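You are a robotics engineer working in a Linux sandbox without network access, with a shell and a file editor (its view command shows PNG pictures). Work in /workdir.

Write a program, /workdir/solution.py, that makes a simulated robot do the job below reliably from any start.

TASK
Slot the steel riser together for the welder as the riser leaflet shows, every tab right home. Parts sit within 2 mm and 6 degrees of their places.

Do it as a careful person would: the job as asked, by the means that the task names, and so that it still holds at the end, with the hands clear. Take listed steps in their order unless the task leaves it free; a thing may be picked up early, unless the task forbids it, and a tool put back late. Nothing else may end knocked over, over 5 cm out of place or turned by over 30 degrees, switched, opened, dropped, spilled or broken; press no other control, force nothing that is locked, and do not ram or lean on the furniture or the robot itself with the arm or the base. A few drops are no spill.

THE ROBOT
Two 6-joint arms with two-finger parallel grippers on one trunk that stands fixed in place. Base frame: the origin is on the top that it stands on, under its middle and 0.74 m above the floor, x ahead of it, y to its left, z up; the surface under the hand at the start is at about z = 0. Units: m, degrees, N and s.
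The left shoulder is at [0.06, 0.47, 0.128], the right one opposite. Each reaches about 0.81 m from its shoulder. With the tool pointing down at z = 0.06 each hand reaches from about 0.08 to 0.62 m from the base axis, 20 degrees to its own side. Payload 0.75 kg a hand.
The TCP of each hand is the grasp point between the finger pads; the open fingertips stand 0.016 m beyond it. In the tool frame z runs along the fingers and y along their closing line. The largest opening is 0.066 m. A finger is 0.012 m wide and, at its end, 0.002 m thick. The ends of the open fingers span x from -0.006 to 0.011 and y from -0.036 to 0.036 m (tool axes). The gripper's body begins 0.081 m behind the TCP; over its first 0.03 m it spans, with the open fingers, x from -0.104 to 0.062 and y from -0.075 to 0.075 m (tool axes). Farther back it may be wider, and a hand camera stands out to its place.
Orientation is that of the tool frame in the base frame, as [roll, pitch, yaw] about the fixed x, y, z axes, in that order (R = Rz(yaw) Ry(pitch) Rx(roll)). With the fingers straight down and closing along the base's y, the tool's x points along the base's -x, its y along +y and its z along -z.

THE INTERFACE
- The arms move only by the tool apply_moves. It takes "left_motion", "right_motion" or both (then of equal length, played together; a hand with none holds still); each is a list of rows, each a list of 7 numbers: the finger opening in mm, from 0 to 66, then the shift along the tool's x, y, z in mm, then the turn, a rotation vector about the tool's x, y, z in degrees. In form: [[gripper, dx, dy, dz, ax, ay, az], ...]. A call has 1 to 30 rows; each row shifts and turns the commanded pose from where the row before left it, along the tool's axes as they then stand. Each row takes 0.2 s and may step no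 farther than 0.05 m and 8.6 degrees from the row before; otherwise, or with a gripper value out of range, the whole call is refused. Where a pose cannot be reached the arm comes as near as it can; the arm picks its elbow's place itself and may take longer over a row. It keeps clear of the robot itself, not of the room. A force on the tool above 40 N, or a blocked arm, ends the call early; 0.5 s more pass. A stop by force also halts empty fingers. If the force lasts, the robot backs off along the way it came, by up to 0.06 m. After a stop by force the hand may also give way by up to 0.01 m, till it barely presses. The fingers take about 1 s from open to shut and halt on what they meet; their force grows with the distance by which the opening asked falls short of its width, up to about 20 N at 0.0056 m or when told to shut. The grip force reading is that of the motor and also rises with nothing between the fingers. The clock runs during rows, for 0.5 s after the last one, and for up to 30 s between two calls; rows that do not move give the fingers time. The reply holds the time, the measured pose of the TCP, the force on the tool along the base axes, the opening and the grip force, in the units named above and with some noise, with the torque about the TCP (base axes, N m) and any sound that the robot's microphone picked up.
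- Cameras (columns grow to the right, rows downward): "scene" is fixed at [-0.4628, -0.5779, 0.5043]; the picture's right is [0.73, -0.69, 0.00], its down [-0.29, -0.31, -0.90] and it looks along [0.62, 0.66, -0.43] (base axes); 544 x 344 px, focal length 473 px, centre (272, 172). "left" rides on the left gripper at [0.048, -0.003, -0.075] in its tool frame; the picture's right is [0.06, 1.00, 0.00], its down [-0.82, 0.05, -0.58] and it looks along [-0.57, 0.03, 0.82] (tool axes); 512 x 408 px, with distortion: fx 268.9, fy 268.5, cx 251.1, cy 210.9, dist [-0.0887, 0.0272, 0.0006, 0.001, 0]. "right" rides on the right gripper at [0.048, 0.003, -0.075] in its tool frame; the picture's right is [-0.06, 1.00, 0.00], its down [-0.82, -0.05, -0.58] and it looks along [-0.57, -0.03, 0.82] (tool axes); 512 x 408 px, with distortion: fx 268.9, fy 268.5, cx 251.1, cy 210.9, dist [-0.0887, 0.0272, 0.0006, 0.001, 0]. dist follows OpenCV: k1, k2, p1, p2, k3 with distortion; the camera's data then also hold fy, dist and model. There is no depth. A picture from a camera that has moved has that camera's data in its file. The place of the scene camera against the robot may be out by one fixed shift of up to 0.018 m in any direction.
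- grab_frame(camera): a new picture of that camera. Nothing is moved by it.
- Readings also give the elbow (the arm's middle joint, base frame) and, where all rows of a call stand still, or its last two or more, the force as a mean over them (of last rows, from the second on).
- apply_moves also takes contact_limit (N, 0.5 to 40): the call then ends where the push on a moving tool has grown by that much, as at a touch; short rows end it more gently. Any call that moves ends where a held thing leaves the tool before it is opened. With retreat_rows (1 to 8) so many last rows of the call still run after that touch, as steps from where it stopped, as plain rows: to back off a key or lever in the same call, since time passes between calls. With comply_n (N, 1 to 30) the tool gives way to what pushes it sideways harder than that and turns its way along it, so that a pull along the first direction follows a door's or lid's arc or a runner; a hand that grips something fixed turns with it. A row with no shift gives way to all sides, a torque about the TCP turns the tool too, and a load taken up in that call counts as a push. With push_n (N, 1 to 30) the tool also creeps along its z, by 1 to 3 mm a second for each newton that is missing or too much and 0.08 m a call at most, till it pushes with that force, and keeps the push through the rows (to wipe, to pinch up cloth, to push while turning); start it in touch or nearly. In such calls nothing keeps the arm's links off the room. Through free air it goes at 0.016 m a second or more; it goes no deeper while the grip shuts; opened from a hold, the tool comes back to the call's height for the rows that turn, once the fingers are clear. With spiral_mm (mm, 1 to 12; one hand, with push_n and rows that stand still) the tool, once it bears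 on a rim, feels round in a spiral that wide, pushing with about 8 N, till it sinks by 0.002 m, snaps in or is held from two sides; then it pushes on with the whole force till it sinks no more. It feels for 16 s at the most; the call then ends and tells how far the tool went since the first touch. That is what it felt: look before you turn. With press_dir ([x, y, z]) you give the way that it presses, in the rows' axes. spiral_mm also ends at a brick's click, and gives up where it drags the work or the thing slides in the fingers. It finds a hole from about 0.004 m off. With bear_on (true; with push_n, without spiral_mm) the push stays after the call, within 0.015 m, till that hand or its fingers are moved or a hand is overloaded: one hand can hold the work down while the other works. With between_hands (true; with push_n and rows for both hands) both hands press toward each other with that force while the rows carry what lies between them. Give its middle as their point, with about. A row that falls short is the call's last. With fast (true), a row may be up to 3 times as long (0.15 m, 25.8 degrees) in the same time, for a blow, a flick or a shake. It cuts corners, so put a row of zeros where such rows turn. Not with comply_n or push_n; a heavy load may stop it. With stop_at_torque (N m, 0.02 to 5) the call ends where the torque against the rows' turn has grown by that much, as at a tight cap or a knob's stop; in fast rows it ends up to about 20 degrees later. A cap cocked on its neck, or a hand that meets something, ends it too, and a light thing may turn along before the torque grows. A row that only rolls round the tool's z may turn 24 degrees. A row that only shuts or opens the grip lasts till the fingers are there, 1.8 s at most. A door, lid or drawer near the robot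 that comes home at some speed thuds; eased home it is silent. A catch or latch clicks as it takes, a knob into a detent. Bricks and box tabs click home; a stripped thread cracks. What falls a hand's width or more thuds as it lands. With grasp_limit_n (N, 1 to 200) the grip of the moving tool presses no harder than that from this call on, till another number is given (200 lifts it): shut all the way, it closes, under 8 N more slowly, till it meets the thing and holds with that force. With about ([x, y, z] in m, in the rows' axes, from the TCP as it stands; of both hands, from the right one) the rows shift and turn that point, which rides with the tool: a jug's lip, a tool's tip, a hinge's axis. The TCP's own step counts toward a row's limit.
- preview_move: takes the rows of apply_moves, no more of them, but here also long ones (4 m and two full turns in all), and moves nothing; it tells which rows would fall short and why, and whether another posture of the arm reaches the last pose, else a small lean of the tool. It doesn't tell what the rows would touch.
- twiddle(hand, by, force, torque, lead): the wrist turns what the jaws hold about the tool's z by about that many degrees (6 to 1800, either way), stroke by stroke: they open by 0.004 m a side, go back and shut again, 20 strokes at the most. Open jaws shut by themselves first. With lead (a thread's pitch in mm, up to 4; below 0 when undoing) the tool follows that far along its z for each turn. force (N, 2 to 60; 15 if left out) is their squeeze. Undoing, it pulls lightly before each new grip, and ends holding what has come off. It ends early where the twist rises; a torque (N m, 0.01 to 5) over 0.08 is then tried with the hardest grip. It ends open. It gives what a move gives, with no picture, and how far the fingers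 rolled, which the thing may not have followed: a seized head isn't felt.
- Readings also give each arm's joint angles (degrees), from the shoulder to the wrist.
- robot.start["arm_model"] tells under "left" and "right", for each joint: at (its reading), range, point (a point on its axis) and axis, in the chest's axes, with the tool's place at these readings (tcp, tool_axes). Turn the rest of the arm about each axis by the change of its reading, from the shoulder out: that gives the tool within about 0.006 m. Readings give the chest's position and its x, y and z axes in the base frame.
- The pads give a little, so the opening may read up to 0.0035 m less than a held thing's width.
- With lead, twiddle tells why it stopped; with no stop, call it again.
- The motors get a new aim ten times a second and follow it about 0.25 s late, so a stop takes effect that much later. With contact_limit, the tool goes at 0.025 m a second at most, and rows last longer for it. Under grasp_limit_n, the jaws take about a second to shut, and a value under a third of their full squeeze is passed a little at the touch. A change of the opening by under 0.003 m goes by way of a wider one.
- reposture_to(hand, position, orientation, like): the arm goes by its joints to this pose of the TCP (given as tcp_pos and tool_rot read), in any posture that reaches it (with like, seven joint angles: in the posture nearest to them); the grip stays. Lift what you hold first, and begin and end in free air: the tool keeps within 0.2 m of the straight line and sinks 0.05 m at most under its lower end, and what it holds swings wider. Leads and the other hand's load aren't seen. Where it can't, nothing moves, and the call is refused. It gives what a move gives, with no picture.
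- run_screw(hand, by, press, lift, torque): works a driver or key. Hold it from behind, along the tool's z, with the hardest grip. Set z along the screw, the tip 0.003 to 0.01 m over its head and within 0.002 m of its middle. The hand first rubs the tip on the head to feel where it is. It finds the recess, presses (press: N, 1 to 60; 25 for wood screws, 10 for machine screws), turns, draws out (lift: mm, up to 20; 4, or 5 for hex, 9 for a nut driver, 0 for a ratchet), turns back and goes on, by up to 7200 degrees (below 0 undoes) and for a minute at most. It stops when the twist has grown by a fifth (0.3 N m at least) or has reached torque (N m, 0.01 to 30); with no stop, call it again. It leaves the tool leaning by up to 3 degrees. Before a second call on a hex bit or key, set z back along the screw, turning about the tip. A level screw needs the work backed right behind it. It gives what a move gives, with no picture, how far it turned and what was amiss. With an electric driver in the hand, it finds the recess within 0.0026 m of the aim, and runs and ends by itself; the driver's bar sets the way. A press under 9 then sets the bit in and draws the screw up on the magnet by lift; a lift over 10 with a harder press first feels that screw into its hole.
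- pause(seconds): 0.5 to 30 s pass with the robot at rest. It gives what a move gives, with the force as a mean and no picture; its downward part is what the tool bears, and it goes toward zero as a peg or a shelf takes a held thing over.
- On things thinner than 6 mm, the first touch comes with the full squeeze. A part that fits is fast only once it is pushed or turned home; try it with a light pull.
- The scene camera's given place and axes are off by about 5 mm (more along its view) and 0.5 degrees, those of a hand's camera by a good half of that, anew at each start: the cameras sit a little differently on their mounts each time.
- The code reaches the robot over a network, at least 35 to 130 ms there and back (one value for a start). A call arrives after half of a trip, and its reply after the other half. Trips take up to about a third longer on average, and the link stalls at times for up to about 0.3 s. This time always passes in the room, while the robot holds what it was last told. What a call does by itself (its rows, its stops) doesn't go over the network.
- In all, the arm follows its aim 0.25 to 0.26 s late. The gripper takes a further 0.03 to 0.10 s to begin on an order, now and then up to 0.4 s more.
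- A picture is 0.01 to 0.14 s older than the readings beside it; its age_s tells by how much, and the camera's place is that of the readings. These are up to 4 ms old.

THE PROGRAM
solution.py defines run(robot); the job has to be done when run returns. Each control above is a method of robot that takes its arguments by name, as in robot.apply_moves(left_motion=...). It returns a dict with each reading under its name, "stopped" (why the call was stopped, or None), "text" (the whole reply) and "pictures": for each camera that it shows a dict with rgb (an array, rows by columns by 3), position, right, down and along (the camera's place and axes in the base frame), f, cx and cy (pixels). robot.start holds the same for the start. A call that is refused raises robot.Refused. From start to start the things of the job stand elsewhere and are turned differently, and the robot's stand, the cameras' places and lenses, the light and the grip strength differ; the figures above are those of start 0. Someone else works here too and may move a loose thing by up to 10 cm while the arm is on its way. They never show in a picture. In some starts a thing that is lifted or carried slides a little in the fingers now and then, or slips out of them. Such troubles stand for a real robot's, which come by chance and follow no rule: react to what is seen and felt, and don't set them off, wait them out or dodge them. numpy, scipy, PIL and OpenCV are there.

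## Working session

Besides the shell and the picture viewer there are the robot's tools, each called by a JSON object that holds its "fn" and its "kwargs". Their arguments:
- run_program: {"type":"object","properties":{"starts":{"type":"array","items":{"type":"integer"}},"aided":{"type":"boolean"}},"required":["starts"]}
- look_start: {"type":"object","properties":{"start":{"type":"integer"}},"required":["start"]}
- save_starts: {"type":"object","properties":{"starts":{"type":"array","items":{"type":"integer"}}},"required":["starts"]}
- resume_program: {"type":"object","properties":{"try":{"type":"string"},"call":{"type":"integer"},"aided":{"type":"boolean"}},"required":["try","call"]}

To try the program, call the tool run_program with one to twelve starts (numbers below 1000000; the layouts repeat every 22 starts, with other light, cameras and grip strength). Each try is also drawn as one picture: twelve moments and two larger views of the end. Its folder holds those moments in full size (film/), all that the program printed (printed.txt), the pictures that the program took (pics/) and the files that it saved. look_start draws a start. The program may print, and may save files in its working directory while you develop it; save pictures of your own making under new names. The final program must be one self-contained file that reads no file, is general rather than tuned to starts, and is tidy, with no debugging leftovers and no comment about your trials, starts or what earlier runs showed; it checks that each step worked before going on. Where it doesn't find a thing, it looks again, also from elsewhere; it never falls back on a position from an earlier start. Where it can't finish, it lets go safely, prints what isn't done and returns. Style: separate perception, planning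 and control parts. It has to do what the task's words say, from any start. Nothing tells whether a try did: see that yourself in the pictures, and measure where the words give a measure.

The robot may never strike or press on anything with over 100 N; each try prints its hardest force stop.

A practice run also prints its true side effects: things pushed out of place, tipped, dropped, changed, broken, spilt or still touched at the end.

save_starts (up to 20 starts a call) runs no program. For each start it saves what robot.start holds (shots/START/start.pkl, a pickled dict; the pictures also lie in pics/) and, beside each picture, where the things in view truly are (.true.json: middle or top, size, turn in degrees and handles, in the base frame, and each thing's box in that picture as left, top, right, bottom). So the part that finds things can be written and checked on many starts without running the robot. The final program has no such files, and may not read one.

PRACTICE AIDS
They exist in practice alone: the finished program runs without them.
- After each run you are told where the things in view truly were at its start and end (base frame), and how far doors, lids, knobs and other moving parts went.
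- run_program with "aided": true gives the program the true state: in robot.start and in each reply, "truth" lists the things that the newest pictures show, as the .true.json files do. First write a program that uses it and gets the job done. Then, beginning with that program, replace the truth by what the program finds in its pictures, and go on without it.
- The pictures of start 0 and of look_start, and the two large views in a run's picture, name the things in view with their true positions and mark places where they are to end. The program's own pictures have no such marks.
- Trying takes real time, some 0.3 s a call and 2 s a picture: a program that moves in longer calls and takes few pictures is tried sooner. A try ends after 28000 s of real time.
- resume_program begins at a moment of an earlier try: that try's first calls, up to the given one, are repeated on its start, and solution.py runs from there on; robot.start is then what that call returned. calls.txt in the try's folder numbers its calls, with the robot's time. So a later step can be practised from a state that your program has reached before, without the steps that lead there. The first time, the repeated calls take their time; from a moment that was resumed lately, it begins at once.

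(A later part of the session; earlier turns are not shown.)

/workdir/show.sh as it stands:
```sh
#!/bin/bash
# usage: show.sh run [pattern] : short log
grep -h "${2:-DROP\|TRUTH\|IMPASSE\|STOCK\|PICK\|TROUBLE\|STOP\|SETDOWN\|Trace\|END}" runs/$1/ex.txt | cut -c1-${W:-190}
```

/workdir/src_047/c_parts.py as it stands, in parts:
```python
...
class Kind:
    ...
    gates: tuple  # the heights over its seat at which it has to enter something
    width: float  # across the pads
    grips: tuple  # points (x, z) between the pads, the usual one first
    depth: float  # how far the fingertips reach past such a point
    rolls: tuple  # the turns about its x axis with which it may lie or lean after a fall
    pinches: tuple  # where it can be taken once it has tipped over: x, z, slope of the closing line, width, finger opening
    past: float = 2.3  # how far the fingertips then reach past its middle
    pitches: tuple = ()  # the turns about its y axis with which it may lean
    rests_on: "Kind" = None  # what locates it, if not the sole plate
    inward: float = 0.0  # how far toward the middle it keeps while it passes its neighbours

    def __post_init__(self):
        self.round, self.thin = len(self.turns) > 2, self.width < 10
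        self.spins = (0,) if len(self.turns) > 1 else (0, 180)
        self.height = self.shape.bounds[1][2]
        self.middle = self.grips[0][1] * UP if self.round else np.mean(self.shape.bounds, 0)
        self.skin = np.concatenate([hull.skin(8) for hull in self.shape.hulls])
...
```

{"fn": "run_program", "kwargs": {"starts": [163,164,165,166,167,168,169,170,171,172,173,174], "aided": true}}

```text
start 163: the program ran to its end; ended at 1397 s after 987 calls; force stops 0; side effects: none; picture: runs/049_start163/film.png
truly, at the start (base frame, m): cheek plate middle [0.112, 0.33, 0.045], turned 13.0 degrees; cross web middle [0.133, 0.241, 0.04], turned 13.0 degrees; tabbed gusset middle [0.132, -0.113, 0.034], turned 0.0 degrees; short bush middle [0.299, -0.263, 0.011], turned 171.0 degrees; cheek plate middle [0.122, 0.285, 0.045], turned 13.0 degrees; cross web middle [0.143, 0.196, 0.04], turned 13.0 degrees; tabbed gusset middle [0.132, -0.159, 0.034], turned 0.0 degrees; short bush middle [0.133, -0.192, 0.016], turned 149.0 degrees; slotted top plate middle [0.196, -0.159, 0.021], turned -90.0 degrees; tall boss middle [0.068, -0.065, 0.014], turned 79.0 degrees; brass pilot middle [0.066, -0.319, 0.02], turned -125.0 degrees; riser leaflet middle [0.41, 0.05, 0.133], turned -102.0 degrees; bush rack middle [0.13, -0.175, 0.009], turned -90.0 degrees; slotted sole plate middle [0.13, 0.05, 0.006], turned -90.0 degrees; plate rack middle [0.128, 0.263, 0.008], turned -77.0 degrees; blue heel post middle [0.328, -0.438, 0.027], turned -90.0 degrees
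truly, at the end (base frame, m): cheek plate middle [0.274, 0.296, 0.003], turned -129.0 degrees; cross web middle [0.132, 0.244, 0.04], turned 13.0 degrees; tabbed gusset middle [0.094, 0.05, 0.03], turned 180.0 degrees; short bush middle [0.13, 0.124, 0.013], turned -136.0 degrees; cheek plate middle [0.147, 0.05, 0.041], turned -90.0 degrees; cross web middle [0.141, 0.202, 0.04], turned 13.0 degrees; tabbed gusset middle [0.166, 0.05, 0.03], turned 0.0 degrees; short bush middle [0.13, -0.024, 0.013], turned 148.0 degrees; slotted top plate middle [0.196, -0.159, 0.021], turned -90.0 degrees; tall boss middle [0.068, -0.065, 0.014], turned 79.0 degrees; brass pilot middle [0.066, -0.319, 0.02], turned -125.0 degrees; plate rack middle [0.126, 0.267, 0.008], turned -77.0 degrees; bush rack middle [0.13, -0.175, 0.009], turned -90.0 degrees; slotted sole plate middle [0.13, 0.05, 0.006], turned -90.0 degrees; riser leaflet middle [0.41, 0.05, 0.133], turned -102.0 degrees
Giving up: too many steps in a row have failed.
Not fitted: cheek plate, cross web, cross web, top plate, tall boss, brass pilot.

start 164: the program ran to its end; ended at 1149 s after 876 calls; force stops 0; side effects: none; picture: runs/049_start164/film.png
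truly, at the start (base frame, m): cheek plate middle [0.084, 0.339, 0.045], turned 21.0 degrees; cross web middle [0.117, 0.254, 0.04], turned 21.0 degrees; tabbed gusset middle [0.132, -0.113, 0.034], turned 0.0 degrees; short bush middle [0.25, -0.054, 0.011], turned -85.0 degrees; cheek plate middle [0.1, 0.297, 0.045], turned 21.0 degrees; cross web middle [0.134, 0.211, 0.04], turned 21.0 degrees; tabbed gusset middle [0.132, -0.159, 0.034], turned 0.0 degrees; short bush middle [-0.013, -0.107, 0.011], turned 125.0 degrees; slotted top plate middle [0.196, -0.159, 0.021], turned -90.0 degrees; tall boss middle [0.207, -0.391, 0.014], turned 78.0 degrees; riser leaflet middle [0.405, 0.005, 0.133], turned -85.0 degrees; bush rack middle [0.13, -0.175, 0.009], turned -90.0 degrees; slotted sole plate middle [0.13, 0.05, 0.006], turned -90.0 degrees; blue heel post middle [0.328, -0.438, 0.027], turned -90.0 degrees; red guide post middle [0.436, -0.438, 0.043], turned -90.0 degrees; plate rack middle [0.109, 0.275, 0.008], turned -69.0 degrees
truly, at the end (base frame, m): cheek plate middle [0.147, 0.05, 0.041], turned 90.0 degrees; cross web middle [0.13, 0.08, 0.036], turned 0.0 degrees; tabbed gusset middle [0.094, 0.05, 0.03], turned -180.0 degrees; short bush middle [0.13, 0.124, 0.013], turned -88.0 degrees; cheek plate middle [0.113, 0.05, 0.041], turned 90.0 degrees; cross web middle [0.13, 0.02, 0.036], turned 0.0 degrees; tabbed gusset middle [0.166, 0.05, 0.03], turned 0.0 degrees; short bush middle [0.13, -0.024, 0.013], turned 140.0 degrees; slotted top plate middle [0.13, 0.05, 0.076], turned -90.0 degrees; tall boss middle [0.13, 0.05, 0.086], turned 125.0 degrees; brass pilot middle [0.13, 0.051, 0.109], turned 159.0 degrees; plate rack middle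 [0.109, 0.276, 0.008], turned -69.0 degrees; bush rack middle [0.13, -0.175, 0.009], turned -90.0 degrees; slotted sole plate middle [0.13, 0.05, 0.006], turned -90.0 degrees; blue heel post middle [0.328, -0.438, 0.027], turned -90.0 degrees; black rest button middle [0.274, -0.546, 0.023], turned -90.0 degrees
All parts of the riser are home.

start 165: the program ran to its end; ended at 991 s after 677 calls; force stops 0; side effects: none; picture: runs/049_start165/film.png
truly, at the start (base frame, m): cheek plate middle [0.193, 0.329, 0.045], turned -17.0 degrees; cross web middle [0.165, 0.241, 0.04], turned -17.0 degrees; tabbed gusset middle [0.132, -0.113, 0.034], turned 0.0 degrees; short bush middle [0.158, -0.325, 0.011], turned 160.0 degrees; cheek plate middle [0.179, 0.285, 0.045], turned -17.0 degrees; cross web middle [0.152, 0.197, 0.04], turned -17.0 degrees; tabbed gusset middle [0.132, -0.159, 0.034], turned 0.0 degrees; short bush middle [-0.011, -0.154, 0.011], turned 119.0 degrees; slotted top plate middle [0.196, -0.159, 0.021], turned -90.0 degrees; tall boss middle [0.109, -0.291, 0.015], turned 179.0 degrees; brass pilot middle [0.279, -0.249, 0.02], turned 46.0 degrees; riser leaflet middle [0.406, -0.038, 0.133], turned -89.0 degrees; bush rack middle [0.13, -0.175, 0.009], turned -90.0 degrees; slotted sole plate middle [0.13, 0.05, 0.006], turned -90.0 degrees; plate rack middle [0.172, 0.263, 0.008], turned -107.0 degrees
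truly, at the end (base frame, m): cheek plate middle [0.147, 0.05, 0.041], turned -90.0 degrees; cross web middle [0.13, 0.08, 0.036], turned 0.0 degrees; tabbed gusset middle [0.094, 0.05, 0.03], turned -180.0 degrees; short bush middle [0.13, -0.024, 0.013], turned -179.0 degrees; cheek plate middle [0.113, 0.05, 0.041], turned -90.0 degrees; cross web middle [0.143, 0.107, 0.047], turned -4.0 degrees; tabbed gusset middle [0.166, 0.05, 0.03], turned 0.0 degrees; short bush middle [0.13, 0.124, 0.013], turned 105.0 degrees; slotted top plate middle [0.196, -0.159, 0.021], turned -90.0 degrees; tall boss middle [0.109, -0.291, 0.015], turned 179.0 degrees; brass pilot middle [0.279, -0.249, 0.02], turned 46.0 degrees; plate rack middle [0.172, 0.264, 0.008], turned -107.0 degrees; bush rack middle [0.13, -0.176, 0.009], turned -90.0 degrees; slotted sole plate middle [0.13, 0.05, 0.006], turned -90.0 degrees; riser leaflet middle [0.406, -0.038, 0.133], turned -89.0 degrees
Giving up: no cross web can be brought to its seat.
Not fitted: cross web, top plate, tall boss, brass pilot.

start 166: the program ran to its end; ended at 1096 s after 862 calls; force stops 0; side effects: none; picture: runs/049_start166/film.png
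truly, at the start (base frame, m): cheek plate middle [0.12, 0.287, 0.045], turned 9.0 degrees; cross web middle [0.134, 0.196, 0.04], turned 9.0 degrees; tabbed gusset middle [0.132, -0.163, 0.034], turned 0.0 degrees; short bush middle [0.326, -0.37, 0.011], turned 38.0 degrees; cheek plate middle [0.127, 0.242, 0.045], turned 9.0 degrees; cross web middle [0.141, 0.151, 0.04], turned 9.0 degrees; tabbed gusset middle [0.132, -0.209, 0.034], turned 0.0 degrees; short bush middle [-0.026, -0.168, 0.011], turned -12.0 degrees; slotted top plate middle [0.196, -0.209, 0.021], turned -90.0 degrees; tall boss middle [0.209, -0.091, 0.014], turned -51.0 degrees; brass pilot middle [0.201, -0.326, 0.02], turned -39.0 degrees; riser leaflet middle [0.405, -0.005, 0.133], turned -108.0 degrees; slotted sole plate middle [0.13, 0.0, 0.006], turned -90.0 degrees; blue heel post middle [0.328, -0.488, 0.027], turned -90.0 degrees; plate rack middle [0.131, 0.219, 0.008], turned -81.0 degrees; black rest button middle [0.274, -0.488, 0.023], turned -90.0 degrees
truly, at the end (base frame, m): cheek plate middle [0.147, 0.0, 0.041], turned -90.0 degrees; cross web middle [0.13, 0.03, 0.036], turned 0.0 degrees; tabbed gusset middle [0.094, 0.0, 0.03], turned 180.0 degrees; short bush middle [0.13, 0.074, 0.013], turned 104.0 degrees; cheek plate middle [0.113, 0.0, 0.041], turned -90.0 degrees; cross web middle [0.13, -0.03, 0.036], turned 0.0 degrees; tabbed gusset middle [0.166, 0.0, 0.03], turned 0.0 degrees; short bush middle [0.13, -0.074, 0.013], turned -28.0 degrees; slotted top plate middle [0.13, 0.0, 0.076], turned -90.0 degrees; tall boss middle [0.13, 0.0, 0.086], turned -120.0 degrees; brass pilot middle [0.13, 0.0, 0.109], turned -35.0 degrees; plate rack middle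 [0.13, 0.22, 0.008], turned -81.0 degrees; bush rack middle [0.13, -0.225, 0.009], turned -90.0 degrees; slotted sole plate middle [0.13, 0.0, 0.006], turned -90.0 degrees; riser leaflet middle [0.405, -0.005, 0.133], turned -108.0 degrees
All parts of the riser are home.

start 167: the program ran to its end; ended at 955 s after 683 calls; force stops 0; side effects: none; picture: runs/049_start167/film.png
truly, at the start (base frame, m): cheek plate middle [0.082, 0.326, 0.045], turned 8.0 degrees; cross web middle [0.094, 0.235, 0.04], turned 8.0 degrees; tabbed gusset middle [0.132, -0.113, 0.034], turned 0.0 degrees; short bush middle [0.178, -0.389, 0.011], turned -165.0 degrees; cheek plate middle [0.088, 0.281, 0.045], turned 8.0 degrees; cross web middle [0.101, 0.19, 0.04], turned 8.0 degrees; tabbed gusset middle [0.132, -0.159, 0.034], turned 0.0 degrees; short bush middle [0.233, -0.325, 0.011], turned -30.0 degrees; slotted top plate middle [0.196, -0.159, 0.021], turned -90.0 degrees; tall boss middle [0.058, -0.313, 0.014], turned 55.0 degrees; brass pilot middle [0.245, 0.007, 0.02], turned 1.0 degrees; riser leaflet middle [0.416, -0.023, 0.133], turned -81.0 degrees; slotted sole plate middle [0.13, 0.05, 0.006], turned -90.0 degrees; bush rack middle [0.13, -0.175, 0.009], turned -90.0 degrees; plate rack middle [0.091, 0.258, 0.008], turned -82.0 degrees; black rest button middle [0.274, -0.438, 0.023], turned -90.0 degrees
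truly, at the end (base frame, m): cheek plate middle [0.147, 0.05, 0.041], turned 90.0 degrees; cross web middle [0.281, 0.273, 0.003], turned 59.0 degrees; tabbed gusset middle [0.094, 0.05, 0.03], turned -180.0 degrees; short bush middle [0.13, 0.124, 0.013], turned 100.0 degrees; cheek plate middle [0.113, 0.05, 0.041], turned 90.0 degrees; cross web middle [0.13, 0.02, 0.036], turned 0.0 degrees; tabbed gusset middle [0.166, 0.05, 0.03], turned 0.0 degrees; short bush middle [0.13, -0.024, 0.013], turned -6.0 degrees; slotted top plate middle [0.196, -0.16, 0.021], turned -90.0 degrees; tall boss middle [0.058, -0.313, 0.014], turned 55.0 degrees; brass pilot middle [0.245, 0.007, 0.02], turned 1.0 degrees; plate rack middle [0.09, 0.263, 0.008], turned -82.0 degrees; bush rack middle [0.13, -0.176, 0.009], turned -90.0 degrees; black rest button middle [0.274, -0.438, 0.023], turned -90.0 degrees; slotted sole plate middle [0.13, 0.05, 0.006], turned -90.0 degrees; blue heel post middle [0.328, -0.438, 0.027], turned -90.0 degrees
  return _methods._mean(a, axis=axis, dtype=dtype,
  ret = ret.dtype.type(ret / rcount)
Giving up: too many steps in a row have failed.
Not fitted: cross web, top plate, tall boss, brass pilot.

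start 168: the program ran to its end; ended at 2304 s after 1242 calls; force stops 0; side effects: none; picture: runs/049_start168/film.png
truly, at the start (base frame, m): cheek plate middle [0.2, 0.323, 0.045], turned -3.0 degrees; cross web middle [0.195, 0.231, 0.04], turned -3.0 degrees; tabbed gusset middle [0.132, -0.113, 0.034], turned 0.0 degrees; short bush middle [0.256, -0.035, 0.011], turned 149.0 degrees; cheek plate middle [0.198, 0.277, 0.045], turned -3.0 degrees; cross web middle [0.193, 0.185, 0.04], turned -3.0 degrees; tabbed gusset middle [0.132, -0.159, 0.034], turned 0.0 degrees; short bush middle [-0.02, -0.223, 0.011], turned -161.0 degrees; slotted top plate middle [0.196, -0.159, 0.021], turned -90.0 degrees; tall boss middle [0.186, -0.397, 0.014], turned 119.0 degrees; brass pilot middle [0.058, -0.312, 0.02], turned 176.0 degrees; riser leaflet middle [0.404, 0.016, 0.133], turned -86.0 degrees; plate rack middle [0.196, 0.254, 0.008], turned -93.0 degrees; slotted sole plate middle [0.13, 0.05, 0.006], turned -90.0 degrees; bush rack middle [0.13, -0.175, 0.009], turned -90.0 degrees; blue heel post middle [0.328, -0.438, 0.027], turned -90.0 degrees
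truly, at the end (base frame, m): cheek plate middle [0.147, 0.05, 0.041], turned -90.0 degrees; cross web middle [0.13, 0.08, 0.036], turned 0.0 degrees; tabbed gusset middle [0.094, 0.05, 0.03], turned -180.0 degrees; short bush middle [0.13, 0.124, 0.013], turned 145.0 degrees; cheek plate middle [0.113, 0.05, 0.041], turned -90.0 degrees; cross web middle [0.13, 0.02, 0.036], turned 0.0 degrees; tabbed gusset middle [0.166, 0.05, 0.03], turned 0.0 degrees; short bush middle [0.13, -0.024, 0.013], turned 173.0 degrees; slotted top plate middle [0.131, 0.049, 0.076], turned -90.0 degrees; tall boss middle [0.131, 0.05, 0.086], turned 94.0 degrees; brass pilot middle [0.141, 0.007, 0.089], turned -28.0 degrees; plate rack middle [0.196, 0.257, 0.008], turned -94.0 degrees; bush rack middle [0.13, -0.175, 0.009], turned -90.0 degrees; slotted sole plate middle [0.13, 0.05, 0.006], turned -90.0 degrees; blue heel post middle [0.328, -0.438, 0.027], turned -90.0 degrees; black rest button middle [0.328, -0.492, 0.023], turned -90.0 degrees
Giving up: no brass pilot is to be found.
Not fitted: brass pilot.

start 169: the program ran to its end; ended at 1984 s after 1280 calls; force stops 0; side effects: none; picture: runs/049_start169/film.png
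truly, at the start (base frame, m): cheek plate middle [0.194, 0.323, 0.045], turned -8.0 degrees; cross web middle [0.182, 0.232, 0.04], turned -8.0 degrees; tabbed gusset middle [0.132, -0.113, 0.034], turned 0.0 degrees; short bush middle [-0.019, 0.223, 0.011], turned -177.0 degrees; cheek plate middle [0.188, 0.278, 0.045], turned -8.0 degrees; cross web middle [0.176, 0.187, 0.04], turned -8.0 degrees; tabbed gusset middle [0.132, -0.159, 0.034], turned 0.0 degrees; short bush middle [-0.006, -0.124, 0.011], turned -63.0 degrees; slotted top plate middle [0.196, -0.159, 0.021], turned -90.0 degrees; tall boss middle [0.175, -0.335, 0.014], turned 156.0 degrees; brass pilot middle [0.223, -0.013, 0.02], turned -13.0 degrees; riser leaflet middle [0.402, 0.044, 0.133], turned -94.0 degrees; plate rack middle [0.185, 0.255, 0.008], turned -98.0 degrees; bush rack middle [0.13, -0.175, 0.009], turned -90.0 degrees; slotted sole plate middle [0.13, 0.05, 0.006], turned -90.0 degrees; blue heel post middle [0.328, -0.438, 0.027], turned -90.0 degrees
truly, at the end (base frame, m): cheek plate middle [0.113, 0.05, 0.041], turned -90.0 degrees; cross web middle [0.13, 0.02, 0.036], turned 0.0 degrees; tabbed gusset middle [0.094, 0.05, 0.03], turned -180.0 degrees; short bush middle [0.13, 0.124, 0.013], turned -148.0 degrees; cheek plate middle [0.147, 0.05, 0.041], turned -90.0 degrees; cross web middle [0.13, 0.08, 0.036], turned 0.0 degrees; tabbed gusset middle [0.166, 0.05, 0.03], turned 0.0 degrees; short bush middle [0.13, -0.024, 0.013], turned -108.0 degrees; slotted top plate middle [0.13, 0.051, 0.076], turned -90.0 degrees; tall boss middle [0.13, 0.051, 0.086], turned -80.0 degrees; brass pilot middle [0.13, 0.051, 0.109], turned 161.0 degrees; plate rack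 middle [0.185, 0.255, 0.008], turned -98.0 degrees; bush rack middle [0.13, -0.175, 0.009], turned -90.0 degrees; black rest button middle [0.274, -0.438, 0.023], turned -90.0 degrees; slotted sole plate middle [0.13, 0.05, 0.006], turned -90.0 degrees; blue heel post middle [0.328, -0.438, 0.027], turned -90.0 degrees
All parts of the riser are home.

start 170: the program ran to its end; ended at 2007 s after 813 calls; force stops 1, the hardest at 50 N; side effects: none; picture: runs/049_start170/film.png
truly, at the start (base frame, m): cheek plate middle [0.128, 0.356, 0.045], turned 5.0 degrees; cross web middle [0.137, 0.264, 0.04], turned 5.0 degrees; tabbed gusset middle [0.132, -0.113, 0.034], turned 0.0 degrees; short bush middle [0.252, -0.049, 0.011], turned -93.0 degrees; cheek plate middle [0.133, 0.31, 0.045], turned 5.0 degrees; cross web middle [0.141, 0.219, 0.04], turned 5.0 degrees; tabbed gusset middle [0.132, -0.159, 0.034], turned 0.0 degrees; short bush middle [-0.006, -0.134, 0.011], turned 11.0 degrees; slotted top plate middle [0.196, -0.159, 0.021], turned -90.0 degrees; tall boss middle [0.261, -0.36, 0.014], turned -169.0 degrees; brass pilot middle [0.116, -0.293, 0.02], turned 26.0 degrees; riser leaflet middle [0.405, 0.046, 0.133], turned -96.0 degrees; plate rack middle [0.135, 0.287, 0.008], turned -85.0 degrees; bush rack middle [0.13, -0.175, 0.009], turned -90.0 degrees; slotted sole plate middle [0.13, 0.05, 0.006], turned -90.0 degrees; blue heel post middle [0.328, -0.438, 0.027], turned -90.0 degrees
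truly, at the end (base frame, m): cheek plate middle [0.128, 0.356, 0.045], turned 5.0 degrees; cross web middle [0.137, 0.264, 0.04], turned 5.0 degrees; tabbed gusset middle [0.094, 0.05, 0.03], turned -180.0 degrees; short bush middle [0.13, -0.024, 0.013], turned -83.0 degrees; cheek plate middle [0.133, 0.31, 0.045], turned 5.0 degrees; cross web middle [0.141, 0.219, 0.04], turned 5.0 degrees; tabbed gusset middle [0.205, -0.054, 0.01], turned -179.0 degrees; short bush middle [0.13, 0.124, 0.013], turned 34.0 degrees; slotted top plate middle [0.196, -0.159, 0.021], turned -90.0 degrees; brass pilot middle [0.116, -0.293, 0.02], turned 26.0 degrees; plate rack middle [0.135, 0.287, 0.008], turned -85.0 degrees; bush rack middle [0.13, -0.175, 0.009], turned -90.0 degrees; slotted sole plate middle [0.13, 0.05, 0.006], turned -90.0 degrees; riser leaflet middle [0.405, 0.046, 0.133], turned -96.0 degrees
Giving up: too many steps in a row have failed.
Not fitted: gusset, cheek plate, cheek plate, cross web, cross web, top plate, tall boss, brass pilot.

start 171: the program ran to its end; ended at 1045 s after 870 calls; force stops 0; side effects: none; picture: runs/049_start171/film.png
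truly, at the start (base frame, m): cheek plate middle [0.158, 0.348, 0.045], turned -4.0 degrees; cross web middle [0.152, 0.256, 0.04], turned -4.0 degrees; tabbed gusset middle [0.128, -0.086, 0.034], turned 0.0 degrees; short bush middle [0.207, -0.329, 0.011], turned -15.0 degrees; cheek plate middle [0.155, 0.302, 0.045], turned -4.0 degrees; cross web middle [0.149, 0.21, 0.04], turned -4.0 degrees; tabbed gusset middle [0.128, -0.132, 0.034], turned 0.0 degrees; short bush middle [0.179, -0.23, 0.016], turned 38.0 degrees; slotted top plate middle [0.192, -0.132, 0.021], turned -90.0 degrees; tall boss middle [0.004, -0.304, 0.014], turned 11.0 degrees; brass pilot middle [0.359, -0.246, 0.02], turned 61.0 degrees; riser leaflet middle [0.36, 0.101, 0.133], turned -91.0 degrees; slotted sole plate middle [0.13, 0.05, 0.006], turned -90.0 degrees; plate rack middle [0.153, 0.279, 0.008], turned -94.0 degrees; bush rack middle [0.126, -0.148, 0.009], turned -90.0 degrees; red guide post middle [0.436, -0.438, 0.043], turned -90.0 degrees
truly, at the end (base frame, m): cheek plate middle [0.147, 0.05, 0.041], turned -90.0 degrees; cross web middle [0.13, 0.02, 0.036], turned 0.0 degrees; tabbed gusset middle [0.094, 0.05, 0.03], turned -180.0 degrees; short bush middle [0.13, -0.024, 0.013], turned 23.0 degrees; cheek plate middle [0.113, 0.05, 0.041], turned -90.0 degrees; cross web middle [0.13, 0.08, 0.036], turned -180.0 degrees; tabbed gusset middle [0.166, 0.05, 0.03], turned 0.0 degrees; short bush middle [0.13, 0.124, 0.013], turned 47.0 degrees; slotted top plate middle [0.13, 0.05, 0.076], turned -90.0 degrees; tall boss middle [0.13, 0.05, 0.086], turned -9.0 degrees; brass pilot middle [0.13, 0.05, 0.109], turned 111.0 degrees; plate rack middle [0.152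, 0.282, 0.008], turned -94.0 degrees; bush rack middle [0.126, -0.148, 0.009], turned -90.0 degrees; black rest button middle [0.274, -0.438, 0.023], turned -90.0 degrees; riser leaflet middle [0.368, 0.101, 0.133], turned -92.0 degrees; blue heel post middle [0.328, -0.438, 0.027], turned -90.0 degrees
All parts of the riser are home.

start 172: the program ran to its end; ended at 1106 s after 880 calls; force stops 0; side effects: none; picture: runs/049_start172/film.png
truly, at the start (base frame, m): cheek plate middle [0.155, 0.346, 0.045], turned -15.0 degrees; cross web middle [0.132, 0.257, 0.04], turned -15.0 degrees; tabbed gusset middle [0.132, -0.113, 0.034], turned 0.0 degrees; short bush middle [0.246, 0.069, 0.011], turned -89.0 degrees; cheek plate middle [0.143, 0.302, 0.045], turned -15.0 degrees; cross web middle [0.12, 0.213, 0.04], turned -15.0 degrees; tabbed gusset middle [0.132, -0.159, 0.034], turned 0.0 degrees; short bush middle [0.06, -0.341, 0.011], turned -125.0 degrees; slotted top plate middle [0.196, -0.159, 0.021], turned -90.0 degrees; tall boss middle [0.177, -0.351, 0.014], turned -56.0 degrees; brass pilot middle [0.254, -0.14, 0.02], turned -152.0 degrees; riser leaflet middle [0.405, -0.03, 0.133], turned -97.0 degrees; plate rack middle [0.137, 0.279, 0.008], turned -105.0 degrees; slotted sole plate middle [0.13, 0.05, 0.006], turned -90.0 degrees; bush rack middle [0.13, -0.175, 0.009], turned -90.0 degrees; blue heel post middle [0.328, -0.438, 0.027], turned -90.0 degrees
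truly, at the end (base frame, m): cheek plate middle [0.113, 0.05, 0.041], turned -90.0 degrees; cross web middle [0.13, 0.08, 0.036], turned 0.0 degrees; tabbed gusset middle [0.094, 0.05, 0.03], turned 180.0 degrees; short bush middle [0.13, 0.124, 0.013], turned -94.0 degrees; cheek plate middle [0.147, 0.05, 0.041], turned -90.0 degrees; cross web middle [0.13, 0.02, 0.036], turned 0.0 degrees; tabbed gusset middle [0.166, 0.05, 0.03], turned 0.0 degrees; short bush middle [0.13, -0.024, 0.013], turned 146.0 degrees; slotted top plate middle [0.13, 0.051, 0.076], turned -90.0 degrees; tall boss middle [0.13, 0.051, 0.086], turned -19.0 degrees; brass pilot middle [0.13, 0.051, 0.109], turned -136.0 degrees; plate rack middle [0.138, 0.282, 0.008], turned -105.0 degrees; bush rack middle [0.13, -0.176, 0.009], turned -90.0 degrees; black rest button middle [0.274, -0.438, 0.023], turned -90.0 degrees; slotted sole plate middle [0.13, 0.05, 0.006], turned -90.0 degrees; blue heel post middle [0.328, -0.438, 0.027], turned -90.0 degrees
All parts of the riser are home.

start 173: the program ran to its end; ended at 1078 s after 877 calls; force stops 0; side effects: none; picture: runs/049_start173/film.png
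truly, at the start (base frame, m): cheek plate middle [0.189, 0.351, 0.045], turned -27.0 degrees; cross web middle [0.147, 0.269, 0.04], turned -27.0 degrees; tabbed gusset middle [0.132, -0.113, 0.034], turned 0.0 degrees; short bush middle [0.098, -0.317, 0.011], turned -165.0 degrees; cheek plate middle [0.168, 0.31, 0.045], turned -27.0 degrees; cross web middle [0.127, 0.228, 0.04], turned -27.0 degrees; tabbed gusset middle [0.132, -0.159, 0.034], turned 0.0 degrees; short bush middle [0.032, -0.339, 0.011], turned 0.0 degrees; slotted top plate middle [0.196, -0.159, 0.021], turned -90.0 degrees; tall boss middle [0.239, -0.335, 0.014], turned 59.0 degrees; brass pilot middle [0.242, -0.014, 0.02], turned 92.0 degrees; riser leaflet middle [0.397, 0.086, 0.133], turned -94.0 degrees; plate rack middle [0.158, 0.289, 0.008], turned -117.0 degrees; slotted sole plate middle [0.13, 0.05, 0.006], turned -90.0 degrees; bush rack middle [0.13, -0.175, 0.009], turned -90.0 degrees; blue heel post middle [0.328, -0.438, 0.027], turned -90.0 degrees
truly, at the end (base frame, m): cheek plate middle [0.147, 0.05, 0.041], turned -90.0 degrees; cross web middle [0.13, 0.08, 0.036], turned 0.0 degrees; tabbed gusset middle [0.094, 0.05, 0.03], turned 180.0 degrees; short bush middle [0.13, -0.024, 0.013], turned -135.0 degrees; cheek plate middle [0.113, 0.05, 0.041], turned -90.0 degrees; cross web middle [0.13, 0.02, 0.036], turned 0.0 degrees; tabbed gusset middle [0.166, 0.05, 0.03], turned 0.0 degrees; short bush middle [0.13, 0.124, 0.013], turned -169.0 degrees; slotted top plate middle [0.13, 0.051, 0.076], turned -90.0 degrees; tall boss middle [0.13, 0.051, 0.086], turned -27.0 degrees; brass pilot middle [0.13, 0.051, 0.109], turned 89.0 degrees; plate rack middle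 [0.158, 0.29, 0.008], turned -117.0 degrees; bush rack middle [0.131, -0.177, 0.009], turned -90.0 degrees; black rest button middle [0.274, -0.438, 0.023], turned -90.0 degrees; blue heel post middle [0.328, -0.438, 0.027], turned -90.0 degrees; slotted sole plate middle [0.13, 0.05, 0.006], turned -90.0 degrees
All parts of the riser are home.

start 174: the program ran to its end; ended at 1037 s after 850 calls; force stops 0; side effects: none; picture: runs/049_start174/film.png
truly, at the start (base frame, m): cheek plate middle [0.131, 0.329, 0.045], turned 13.0 degrees; cross web middle [0.152, 0.239, 0.04], turned 13.0 degrees; tabbed gusset middle [0.132, -0.113, 0.034], turned 0.0 degrees; short bush middle [-0.013, -0.297, 0.011], turned -175.0 degrees; cheek plate middle [0.142, 0.284, 0.045], turned 13.0 degrees; cross web middle [0.163, 0.194, 0.04], turned 13.0 degrees; tabbed gusset middle [0.132, -0.159, 0.034], turned 0.0 degrees; short bush middle [-0.003, -0.213, 0.011], turned -102.0 degrees; slotted top plate middle [0.196, -0.159, 0.021], turned -90.0 degrees; tall boss middle [0.193, -0.372, 0.014], turned 141.0 degrees; brass pilot middle [-0.001, -0.132, 0.009], turned -93.0 degrees; riser leaflet middle [0.415, -0.004, 0.133], turned -104.0 degrees; bush rack middle [0.13, -0.175, 0.009], turned -90.0 degrees; plate rack middle [0.147, 0.261, 0.008], turned -77.0 degrees; slotted sole plate middle [0.13, 0.05, 0.006], turned -90.0 degrees; red guide post middle [0.436, -0.438, 0.043], turned -90.0 degrees
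truly, at the end (base frame, m): cheek plate middle [0.113, 0.05, 0.041], turned -90.0 degrees; cross web middle [0.13, 0.08, 0.036], turned 0.0 degrees; short bush middle [0.13, -0.024, 0.013], turned 153.0 degrees; cheek plate middle [0.147, 0.05, 0.041], turned -90.0 degrees; cross web middle [0.13, 0.02, 0.036], turned 0.0 degrees; tabbed gusset middle [0.166, 0.05, 0.03], turned 0.0 degrees; short bush middle [0.13, 0.124, 0.013], turned -119.0 degrees; slotted top plate middle [0.13, 0.051, 0.076], turned -90.0 degrees; tall boss middle [0.13, 0.051, 0.086], turned -176.0 degrees; brass pilot middle [0.13, 0.051, 0.109], turned -79.0 degrees; plate rack middle [0.146, 0.264, 0.008], turned -77.0 degrees; bush rack middle [0.13, -0.176, 0.009], turned -90.0 degrees; slotted sole plate middle [0.13, 0.05, 0.006], turned -90.0 degrees; brass locating pin middle [0.274, -0.492, 0.03], turned -90.0 degrees; black rest button middle [0.328, -0.492, 0.023], turned -90.0 degrees; post rack middle [0.355, -0.492, 0.01], turned -90.0 degrees
All parts of the riser are home.
```

```bash
cd /workdir; sed -i 's/rests_on: "Kind" = None  # what locates it, if not the sole plate/rests_on: object = None  # the kind that locates it, if not the sole plate/' src/c_parts.py; for s in 163 164 165 166 167 168 169 170 171 172 173 174; do echo $s $(grep -c DROP runs/049_start$s/ex.txt) $(grep END runs/049_start$s/ex.txt); done; for s in 163 167; do echo "== $s"; W=175 ./show.sh 049_start$s | sed -n '/DROP/,$p' | grep -v "^STOP" | head -42; done
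```

```text
163 2 END [1397s #987] real 4280
164 2 END [1149s #876] real 3263
165 1 END [991s #677] real 4187
166 4 END [1096s #862] real 3388
167 3 END [955s #683] real 2674
168 5 END [2304s #1242] real 4953
169 5 END [1984s #1280] real 4722
170 1 END [2007s #813] real 7635
171 2 END [1045s #870] real 3093
172 3 END [1106s #880] real 3418
173 3 END [1078s #877] real 3418
174 2 END [1037s #850] real 3114
== 163
DROP [335s #281] cheek plate 12 21 [133.  169.9 143.9]
TROUBLE [337s #283] a part has left the fingers
TRUTH [('cheek plate', [220.0, 152.0, 11.0], 80, 165.0)]
STOCK 1 [354s #293] 4 views [133.8 124.  171.2] found [(' plate', [231.0, 174.0, 6.0], 80, False)] missing [] cpu 29
PICK [385s #295] cheek plate left [127.  281.2  16.4] seat sole plate [  0. -17.   0.] lean 1 width 6 price 11
PICK [508s #426] cheek plate left [230.7 173.8   6.1] seat table [-12.6 212.9   5.9] lean 10 width 52.8 price 22
SETDOWN [537s #443] [-12.6 212.9   5.9] 80.14911497845503
DROP [539s #444] cheek plate 7 19 [165.4 167.3 160.5]
TROUBLE [542s #446] a part has left the fingers
TRUTH [('cheek plate', [161.0, 148.0, 19.0], 75, 171.0)]
STOCK 2 [563s #460] 4 views [ 92.8 144.4 170.1] found [(' plate', [168.0, 170.0, 12.0], 76, False)] missing [] cpu 28
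PICK [625s #527] cheek plate left [167.6 170.3  11.7] seat table [-16.6 288.1  10.5] lean 17 width 52.8 price 23
SETDOWN [652s #542] [-16.6 288.1  10.5] 75.61089849290309
TRUTH [('cheek plate', [-23.0, 265.0, 3.0], 90, 171.0)]
STOCK 3 [686s #570] 4 views [-20.  260.   17.8] found [(' plate', [-15.0, 290.0, 3.0], 90, False)] missing [] cpu 28
PICK [717s #601] cheek plate left [-14.9 290.    3.1] seat table [257.4 308.6   3. ] lean 0 width 52.8 price 27
SETDOWN [781s #618] [257.4 308.6   3. ] 89.77966004333008
PICK [821s #641] cheek plate left [257.4 308.6   3. ] seat table [257.4 308.6   3. ] lean 0 width 52.8 price 27
SETDOWN [858s #656] [257.4 308.6   3. ] 89.77966004333008
PICK [873s #674] cheek plate left [257.4 308.6   3. ] seat table [257.4 308.6   3. ] lean 0 width 52.8 price 27
SETDOWN [916s #690] [257.4 308.6   3. ] 89.77966004333008
PICK [931s #708] cheek plate left [257.4 308.6   3. ] seat table [257.4 308.6   3. ] lean 0 width 52.8 price 27
SETDOWN [973s #724] [257.4 308.6   3. ] 89.77966004333008
PICK [989s #743] cheek plate left [257.4 308.6   3. ] seat table [257.4 308.6   3. ] lean 0 width 52.8 price 27
SETDOWN [1031s #759] [257.4 308.6   3. ] 89.77966004333008
PICK [1046s #777] cheek plate left [257.4 308.6   3. ] seat table [257.4 308.6   3. ] lean 0 width 52.8 price 27
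SETDOWN [1091s #795] [257.4 308.6   3. ] 89.77966004333008
PICK [1105s #813] cheek plate left [257.4 308.6   3. ] seat table [257.4 308.6   3. ] lean 0 width 52.8 price 27
SETDOWN [1148s #829] [257.4 308.6   3. ] 89.77966004333008
PICK [1163s #847] cheek plate left [257.4 308.6   3. ] seat table [257.4 308.6   3. ] lean 0 width 52.8 price 27
SETDOWN [1206s #864] [257.4 308.6   3. ] 89.77966004333008
PICK [1222s #882] cheek plate left [257.4 308.6   3. ] seat table [257.4 308.6   3. ] lean 0 width 52.8 price 27
SETDOWN [1264s #898] [257.4 308.6   3. ] 89.77966004333008
PICK [1280s #917] cheek plate left [257.4 308.6   3. ] seat table [257.4 308.6   3. ] lean 0 width 52.8 price 27
SETDOWN [1321s #932] [257.4 308.6   3. ] 89.77966004333008
PICK [1338s #951] cheek plate left [257.4 308.6   3. ] seat table [257.4 308.6   3. ] lean 0 width 52.8 price 27
SETDOWN [1380s #967] [257.4 308.6   3. ] 89.77966004333008
END [1397s #987] real 4280
== 167
DROP [430s #357] cheek plate 0 18 [ 76.9 325.9  51.8]
TROUBLE [432s #359] a part has left the fingers
TRUTH [('cheek plate', [80.0, 327.0, 45.0], 0, 8.0)]
STOCK 2 [451s #369] 4 views [ 76.9 324.2 125.2] found [(' plate', [78.0, 326.0, 16.0], 1, False)] missing [] cpu 34
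PICK [483s #372] cheek plate left [ 84.4 280.4  16.5] seat sole plate [ 0. 17.  0.] lean 1 width 6 price 11
PICK [544s #429] cheek plate left [ 77.6 326.5  16.2] seat sole plate [  0. -17.   0.] lean 1 width 6 price 11
PICK [606s #488] cross web left [ 97.9 189.4  16.5] seat sole plate [-30.   0.   0.] lean 0 width 6 price 12
DROP [627s #506] cross web 9 11 [130.5  19.9 102.1]
TROUBLE [629s #508] a part has left the fingers
TRUTH [('cross web', [130.0, 20.0, 36.0], 0, 0.0)]
STOCK 3 [673s #531] 8 views [127.5  16.8 136.2] found [('ss web', [128.0, 19.0, 12.0], 0, True)] missing [] cpu 50
PICK [705s #533] cross web left [ 91.5 234.6  16.7] seat sole plate [30.  0.  0.] lean 1 width 6 price 12
DROP [726s #551] cross web 2 11 [ 91.9 236.8 104.2]
TROUBLE [728s #553] a part has left the fingers
TRUTH [('cross web', [161.0, 240.0, 16.0], 95, -10.0)]
STOCK 4 [747s #563] 4 views [ 96.7 209.7 133.2] found [('ss web', [156.0, 216.0, 18.0], 95, False)] missing [] cpu 30
PICK [747s #565] cross web left [155.5 215.7  18.1] seat table [301.4 262.6   3. ] lean 16 width 26.8 price 51
SETDOWN [805s #581] [301.4 262.6   3. ] 90.0
PICK [828s #606] cross web left [301.4 262.6   3. ] seat plate rack [69.  0. 16.] lean 40 width 26.8 price 21
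TROUBLE [839s #610] the left arm was stopped: out of reach
PICK [845s #615] cross web left [301.2 262.3   3.7] seat plate rack [69.  0. 16.] lean 39 width 26.8 price 19
TROUBLE [849s #616] the left arm was stopped: out of reach
PICK [854s #621] cross web left [301.2 262.3   3.7] seat plate rack [69.  0. 16.] lean 39 width 26.8 price 19
TROUBLE [859s #622] the left arm was stopped: out of reach
PICK [864s #627] cross web left [301.2 262.3   3.7] seat plate rack [69.  0. 16.] lean 39 width 26.8 price 19
TROUBLE [868s #628] the left arm was stopped: out of reach
PICK [874s #633] cross web left [301.2 262.3   3.7] seat plate rack [69.  0. 16.] lean 39 width 26.8 price 19
TROUBLE [878s #634] the left arm was stopped: out of reach
PICK [883s #639] cross web left [301.2 262.3   3.7] seat plate rack [69.  0. 16.] lean 39 width 26.8 price 19
TROUBLE [887s #640] the left arm was stopped: out of reach
PICK [892s #645] cross web left [301.2 262.3   3.7] seat plate rack [69.  0. 16.] lean 39 width 26.8 price 19
TROUBLE [897s #646] the left arm was stopped: out of reach
PICK [902s #651] cross web left [301.2 262.3   3.7] seat plate rack [69.  0. 16.] lean 39 width 26.8 price 19
TROUBLE [906s #652] the left arm was stopped: out of reach
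PICK [911s #657] cross web left [301.2 262.3   3.7] seat plate rack [69.  0. 16.] lean 39 width 26.8 price 19
TROUBLE [916s #658] the left arm was stopped: out of reach
PICK [921s #663] cross web left [301.2 262.3   3.7] seat plate rack [69.  0. 16.] lean 39 width 26.8 price 19
TROUBLE [925s #664] the left arm was stopped: out of reach
PICK [930s #669] cross web left [301.2 262.3   3.7] seat plate rack [69.  0. 16.] lean 39 width 26.8 price 19
TROUBLE [935s #670] the left arm was stopped: out of reach
PICK [940s #675] cross web left [301.2 262.3   3.7] seat plate rack [69.  0. 16.] lean 39 width 26.8 price 19
TROUBLE [945s #676] the left arm was stopped: out of reach
```

```bash
cd /workdir && for s in 165 168 170; do echo "== $s"; W=200 ./show.sh 049_start$s | sed -n '/DROP/,$p' | grep -v "^STOP" | grep -v "found \[\] missing" | grep -v "^TRUTH" | tail -22; grep TRUTH runs/049_start$s/ex.txt | uniq | tail -3 | cut -c1-200; done; grep -m3 "STOP.*#61[06]\]" runs/049_start167/ex.txt | cut -c1-420; grep -A14 "PICK \[828s" runs/049_start167/ex.txt | cut -c1-200
```

```text
== 165
DROP [571s #494] cross web 6 9 [141.1 110.4 110.4]
TROUBLE [573s #496] a part has left the fingers
PICK [813s #576] cross web left [163.6 242.1  16.2] seat sole plate [30.  0.  0.] lean 1 width 6 price 11
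STOCK 6 [911s #666] 6 views [250.  70.   0.] found [('ss web', [142.0, 108.0, 23.0], 0, False)] missing [] cpu 35
STOCK 7 [957s #675] 4 views [142.  108.   47.6] found [('ss web', [142.0, 108.0, 24.0], 0, False)] missing [] cpu 28
END [991s #677] real 4187
TRUTH [('cheek plate', [180.0, 286.0, 45.0], 0, -17.0)]
TRUTH [('cross web', [143.0, 107.0, 47.0], 0, -4.0)]
== 168
PICK [698s #599] top plate right [ 197.6 -160.5   16.8] seat sole plate [ 0.  0. 60.] lean 1 width 56 price 7
DROP [747s #617] top plate 8 13 [169.7 -18.4 111.5]
TROUBLE [750s #619] a part has left the fingers
STOCK 3 [790s #642] 8 views [145.   31.3 117.8] found [(' plate', [194.0, -18.0, 12.0], 12, False)] missing [] cpu 64
PICK [790s #642] top plate left [194.4 -17.8  12.3] seat sole plate [ 0.  0. 60.] lean 32 width 56 price 28
PICK [884s #731] tall boss right [ 188.6 -398.8    9.1] seat sole plate [ 0.  0. 68.] lean 19 width 30 price 16
DROP [914s #751] tall boss 9 22 [ 240.3 -273.9  115.6]
TROUBLE [917s #753] a part has left the fingers
STOCK 4 [939s #767] 4 views [ 246.1 -212.8  128.6] found [('l boss', [302.0, -288.0, 20.0], 180, False)] missing [] cpu 22
PICK [939s #767] tall boss right [ 302.5 -288.3   19.6] seat table [ 291.3 -266.5   15. ] lean 45 width 30 price 70
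SETDOWN [988s #786] [ 291.3 -266.5   15. ] 90.0
PICK [1008s #804] tall boss right [ 291.3 -266.5   15. ] seat sole plate [ 0.  0. 68.] lean 42 width 30 price 22
PICK [1074s #859] brass pilot right [  59.7 -313.3   11.8] seat sole plate [ 0.  0. 88.] lean 0 width 18 price 12
DROP [1100s #879] brass pilot 11 13 [116.3   7.5 140.7]
TROUBLE [1102s #881] a part has left the fingers
STOCK 7 [1257s #938] 10 views None found [(' pilot', [462.0, -422.0, 9.0], 90, False)] missing [] cpu 35
PICK [1257s #938] brass pilot right [ 462.  -421.6    9.1] seat sole plate [ 0.  0. 88.] lean 30 width 18 price 32
TROUBLE [1290s #940] the brass pilot is not where it was
STOCK 10 [1410s #985] 10 views None found [(' pilot', [464.0, -423.0, 9.0], 90, False)] missing [] cpu 33
PICK [1410s #985] brass pilot right [ 464.2 -423.2    8.7] seat sole plate [ 0.  0. 88.] lean 30 width 18 price 29
TROUBLE [1446s #987] the brass pilot is not where it was
END [2304s #1242] real 4953
TRUTH [('slotted top plate', [194.0, -17.0, 17.0], 12, -156.0)]
TRUTH [('tall boss', [301.0, -287.0, 14.0], 180, 61.0)]
TRUTH [('brass pilot', [141.0, 7.0, 89.0], 90, -28.0)]
== 170
PICK [546s #325] gusset right [ 377.9 -433.3   13.7] seat bush rack [-62.   2.  16.] lean 36 width 30 price 41
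TROUBLE [553s #327] the gusset is not where it was
STOCK 7 [687s #376] 10 views None found [('gusset', [188.0, -56.0, 14.0], 101, False)] missing [] cpu 200
PICK [687s #376] gusset right [188.4 -56.3  14.1] seat table [ 264.6 -206.1    3. ] lean 25 width 30 price 64
TROUBLE [719s #378] the gusset is not where it was
STOCK 11 [922s #458] 10 views None found [('gusset', [188.0, -63.0, 17.0], 104, False)] missing [] cpu 214
PICK [922s #458] gusset right [188.5 -62.8  17.2] seat table [ 268.6 -201.4    3. ] lean 14 width 30 price 63
TROUBLE [956s #460] the gusset is not where it was
STOCK 15 [1159s #540] 10 views None found [('gusset', [190.0, -61.0, 16.0], 105, False)] missing [] cpu 212
PICK [1159s #540] gusset right [189.5 -60.8  16.4] seat table [ 280.  -197.2    3. ] lean 15 width 56.5 price 66
TROUBLE [1191s #542] the gusset is not where it was
STOCK 19 [1394s #622] 10 views None found [('gusset', [186.0, -54.0, 14.0], 98, False)] missing [] cpu 210
PICK [1394s #622] gusset right [186.3 -53.6  14.5] seat table [ 273.9 -198.3    3. ] lean 9 width 30 price 63
TROUBLE [1426s #624] the gusset is not where it was
STOCK 23 [1630s #704] 10 views None found [('gusset', [188.0, -57.0, 17.0], 103, False)] missing [] cpu 221
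PICK [1630s #704] gusset right [187.9 -56.8  16.7] seat table [ 264.6 -206.1    3. ] lean 14 width 30 price 63
TROUBLE [1664s #706] the gusset is not where it was
STOCK 26 [1816s #764] 10 views None found [('gusset', [375.0, -436.0, 12.0], 76, False)] missing [] cpu 192
PICK [1816s #764] gusset right [ 374.7 -436.2   11.9] seat sole plate [  0. -36.   0.] lean 29 width 30 price 31
TROUBLE [1848s #766] the gusset is not where it was
STOCK 29 [1974s #811] 10 views None found [('gusset', [188.0, -57.0, 13.0], 99, False)] missing [] cpu 186
END [2007s #813] real 7635
TRUTH [('short bush', [-15.0, -78.0, 11.0], 0, 11.0)]
TRUTH [('tabbed gusset', [205.0, -54.0, 10.0], 119, -179.0)]
STOP [838s #610] apply_moves None ["left hand out of reach, approached as far as the arm can: row 1 (row 1: the arm would meet the robot's body; short by 0.018 m and 7.0 degrees)", "left joints allow a turn about the tool's z of: [0.0, -270.0]"]
STOP [845s #616] apply_moves None ["left hand out of reach, approached as far as the arm can: row 2 (row 2: the arm would meet the robot's body; short by 0.018 m and 3.0 degrees)", "left joints allow a turn about the tool's z of: [70.0, -280.0]"]
PICK [828s #606] cross web left [301.4 262.6   3. ] seat plate rack [69.  0. 16.] lean 40 width 26.8 price 21
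STOP [828s #607] apply_moves None ["left hand out of reach, approached as far as the arm can: row 24 (row 24: the arm would meet the robot's body; short by 0.006 m and 8.0 degrees)", "left joints allo
  look 52 [837s #608] 0.80 0.80 h2 cam 1.5 moved (-0.4 -0.7 0.1 | 0.6 0.1 -0.4) cpu 0.2
STOP [837s #609] apply_moves None ["left hand out of reach, approached as far as the arm can: row 1 (row 1: the arm would meet the robot's body; short by 0.01 m and 7.0 degrees)", "left joints allow a
STOP [838s #610] apply_moves None ["left hand out of reach, approached as far as the arm can: row 1 (row 1: the arm would meet the robot's body; short by 0.018 m and 7.0 degrees)", "left joints allow 
TROUBLE [839s #610] the left arm was stopped: out of reach
    creep -5.0,4.1,8.7/8.2
    creep 1.2,-1.3,3.5/1.0 1.2,-1.1,0.1/0.5 1.0,-0.3,0.8/0.5
PICK [845s #615] cross web left [301.2 262.3   3.7] seat plate rack [69.  0. 16.] lean 39 width 26.8 price 19
STOP [845s #616] apply_moves None ["left hand out of reach, approached as far as the arm can: row 2 (row 2: the arm would meet the robot's body; short by 0.018 m and 3.0 degrees)", "left joints allow 
TROUBLE [849s #616] the left arm was stopped: out of reach
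    creep 1.4,0.2,-0.1/0.4 0.6,0.2,-1.1/0.3 0.3,1.4,-2.6/0.2
PICK [854s #621] cross web left [301.2 262.3   3.7] seat plate rack [69.  0. 16.] lean 39 width 26.8 price 19
STOP [854s #622] apply_moves None ["left hand out of reach, approached as far as the arm can: row 2 (row 2: the arm would meet the robot's body; short by 0.02 m and 2.0 degrees)", "left joints allow a
TROUBLE [859s #622] the left arm was stopped: out of reach
```

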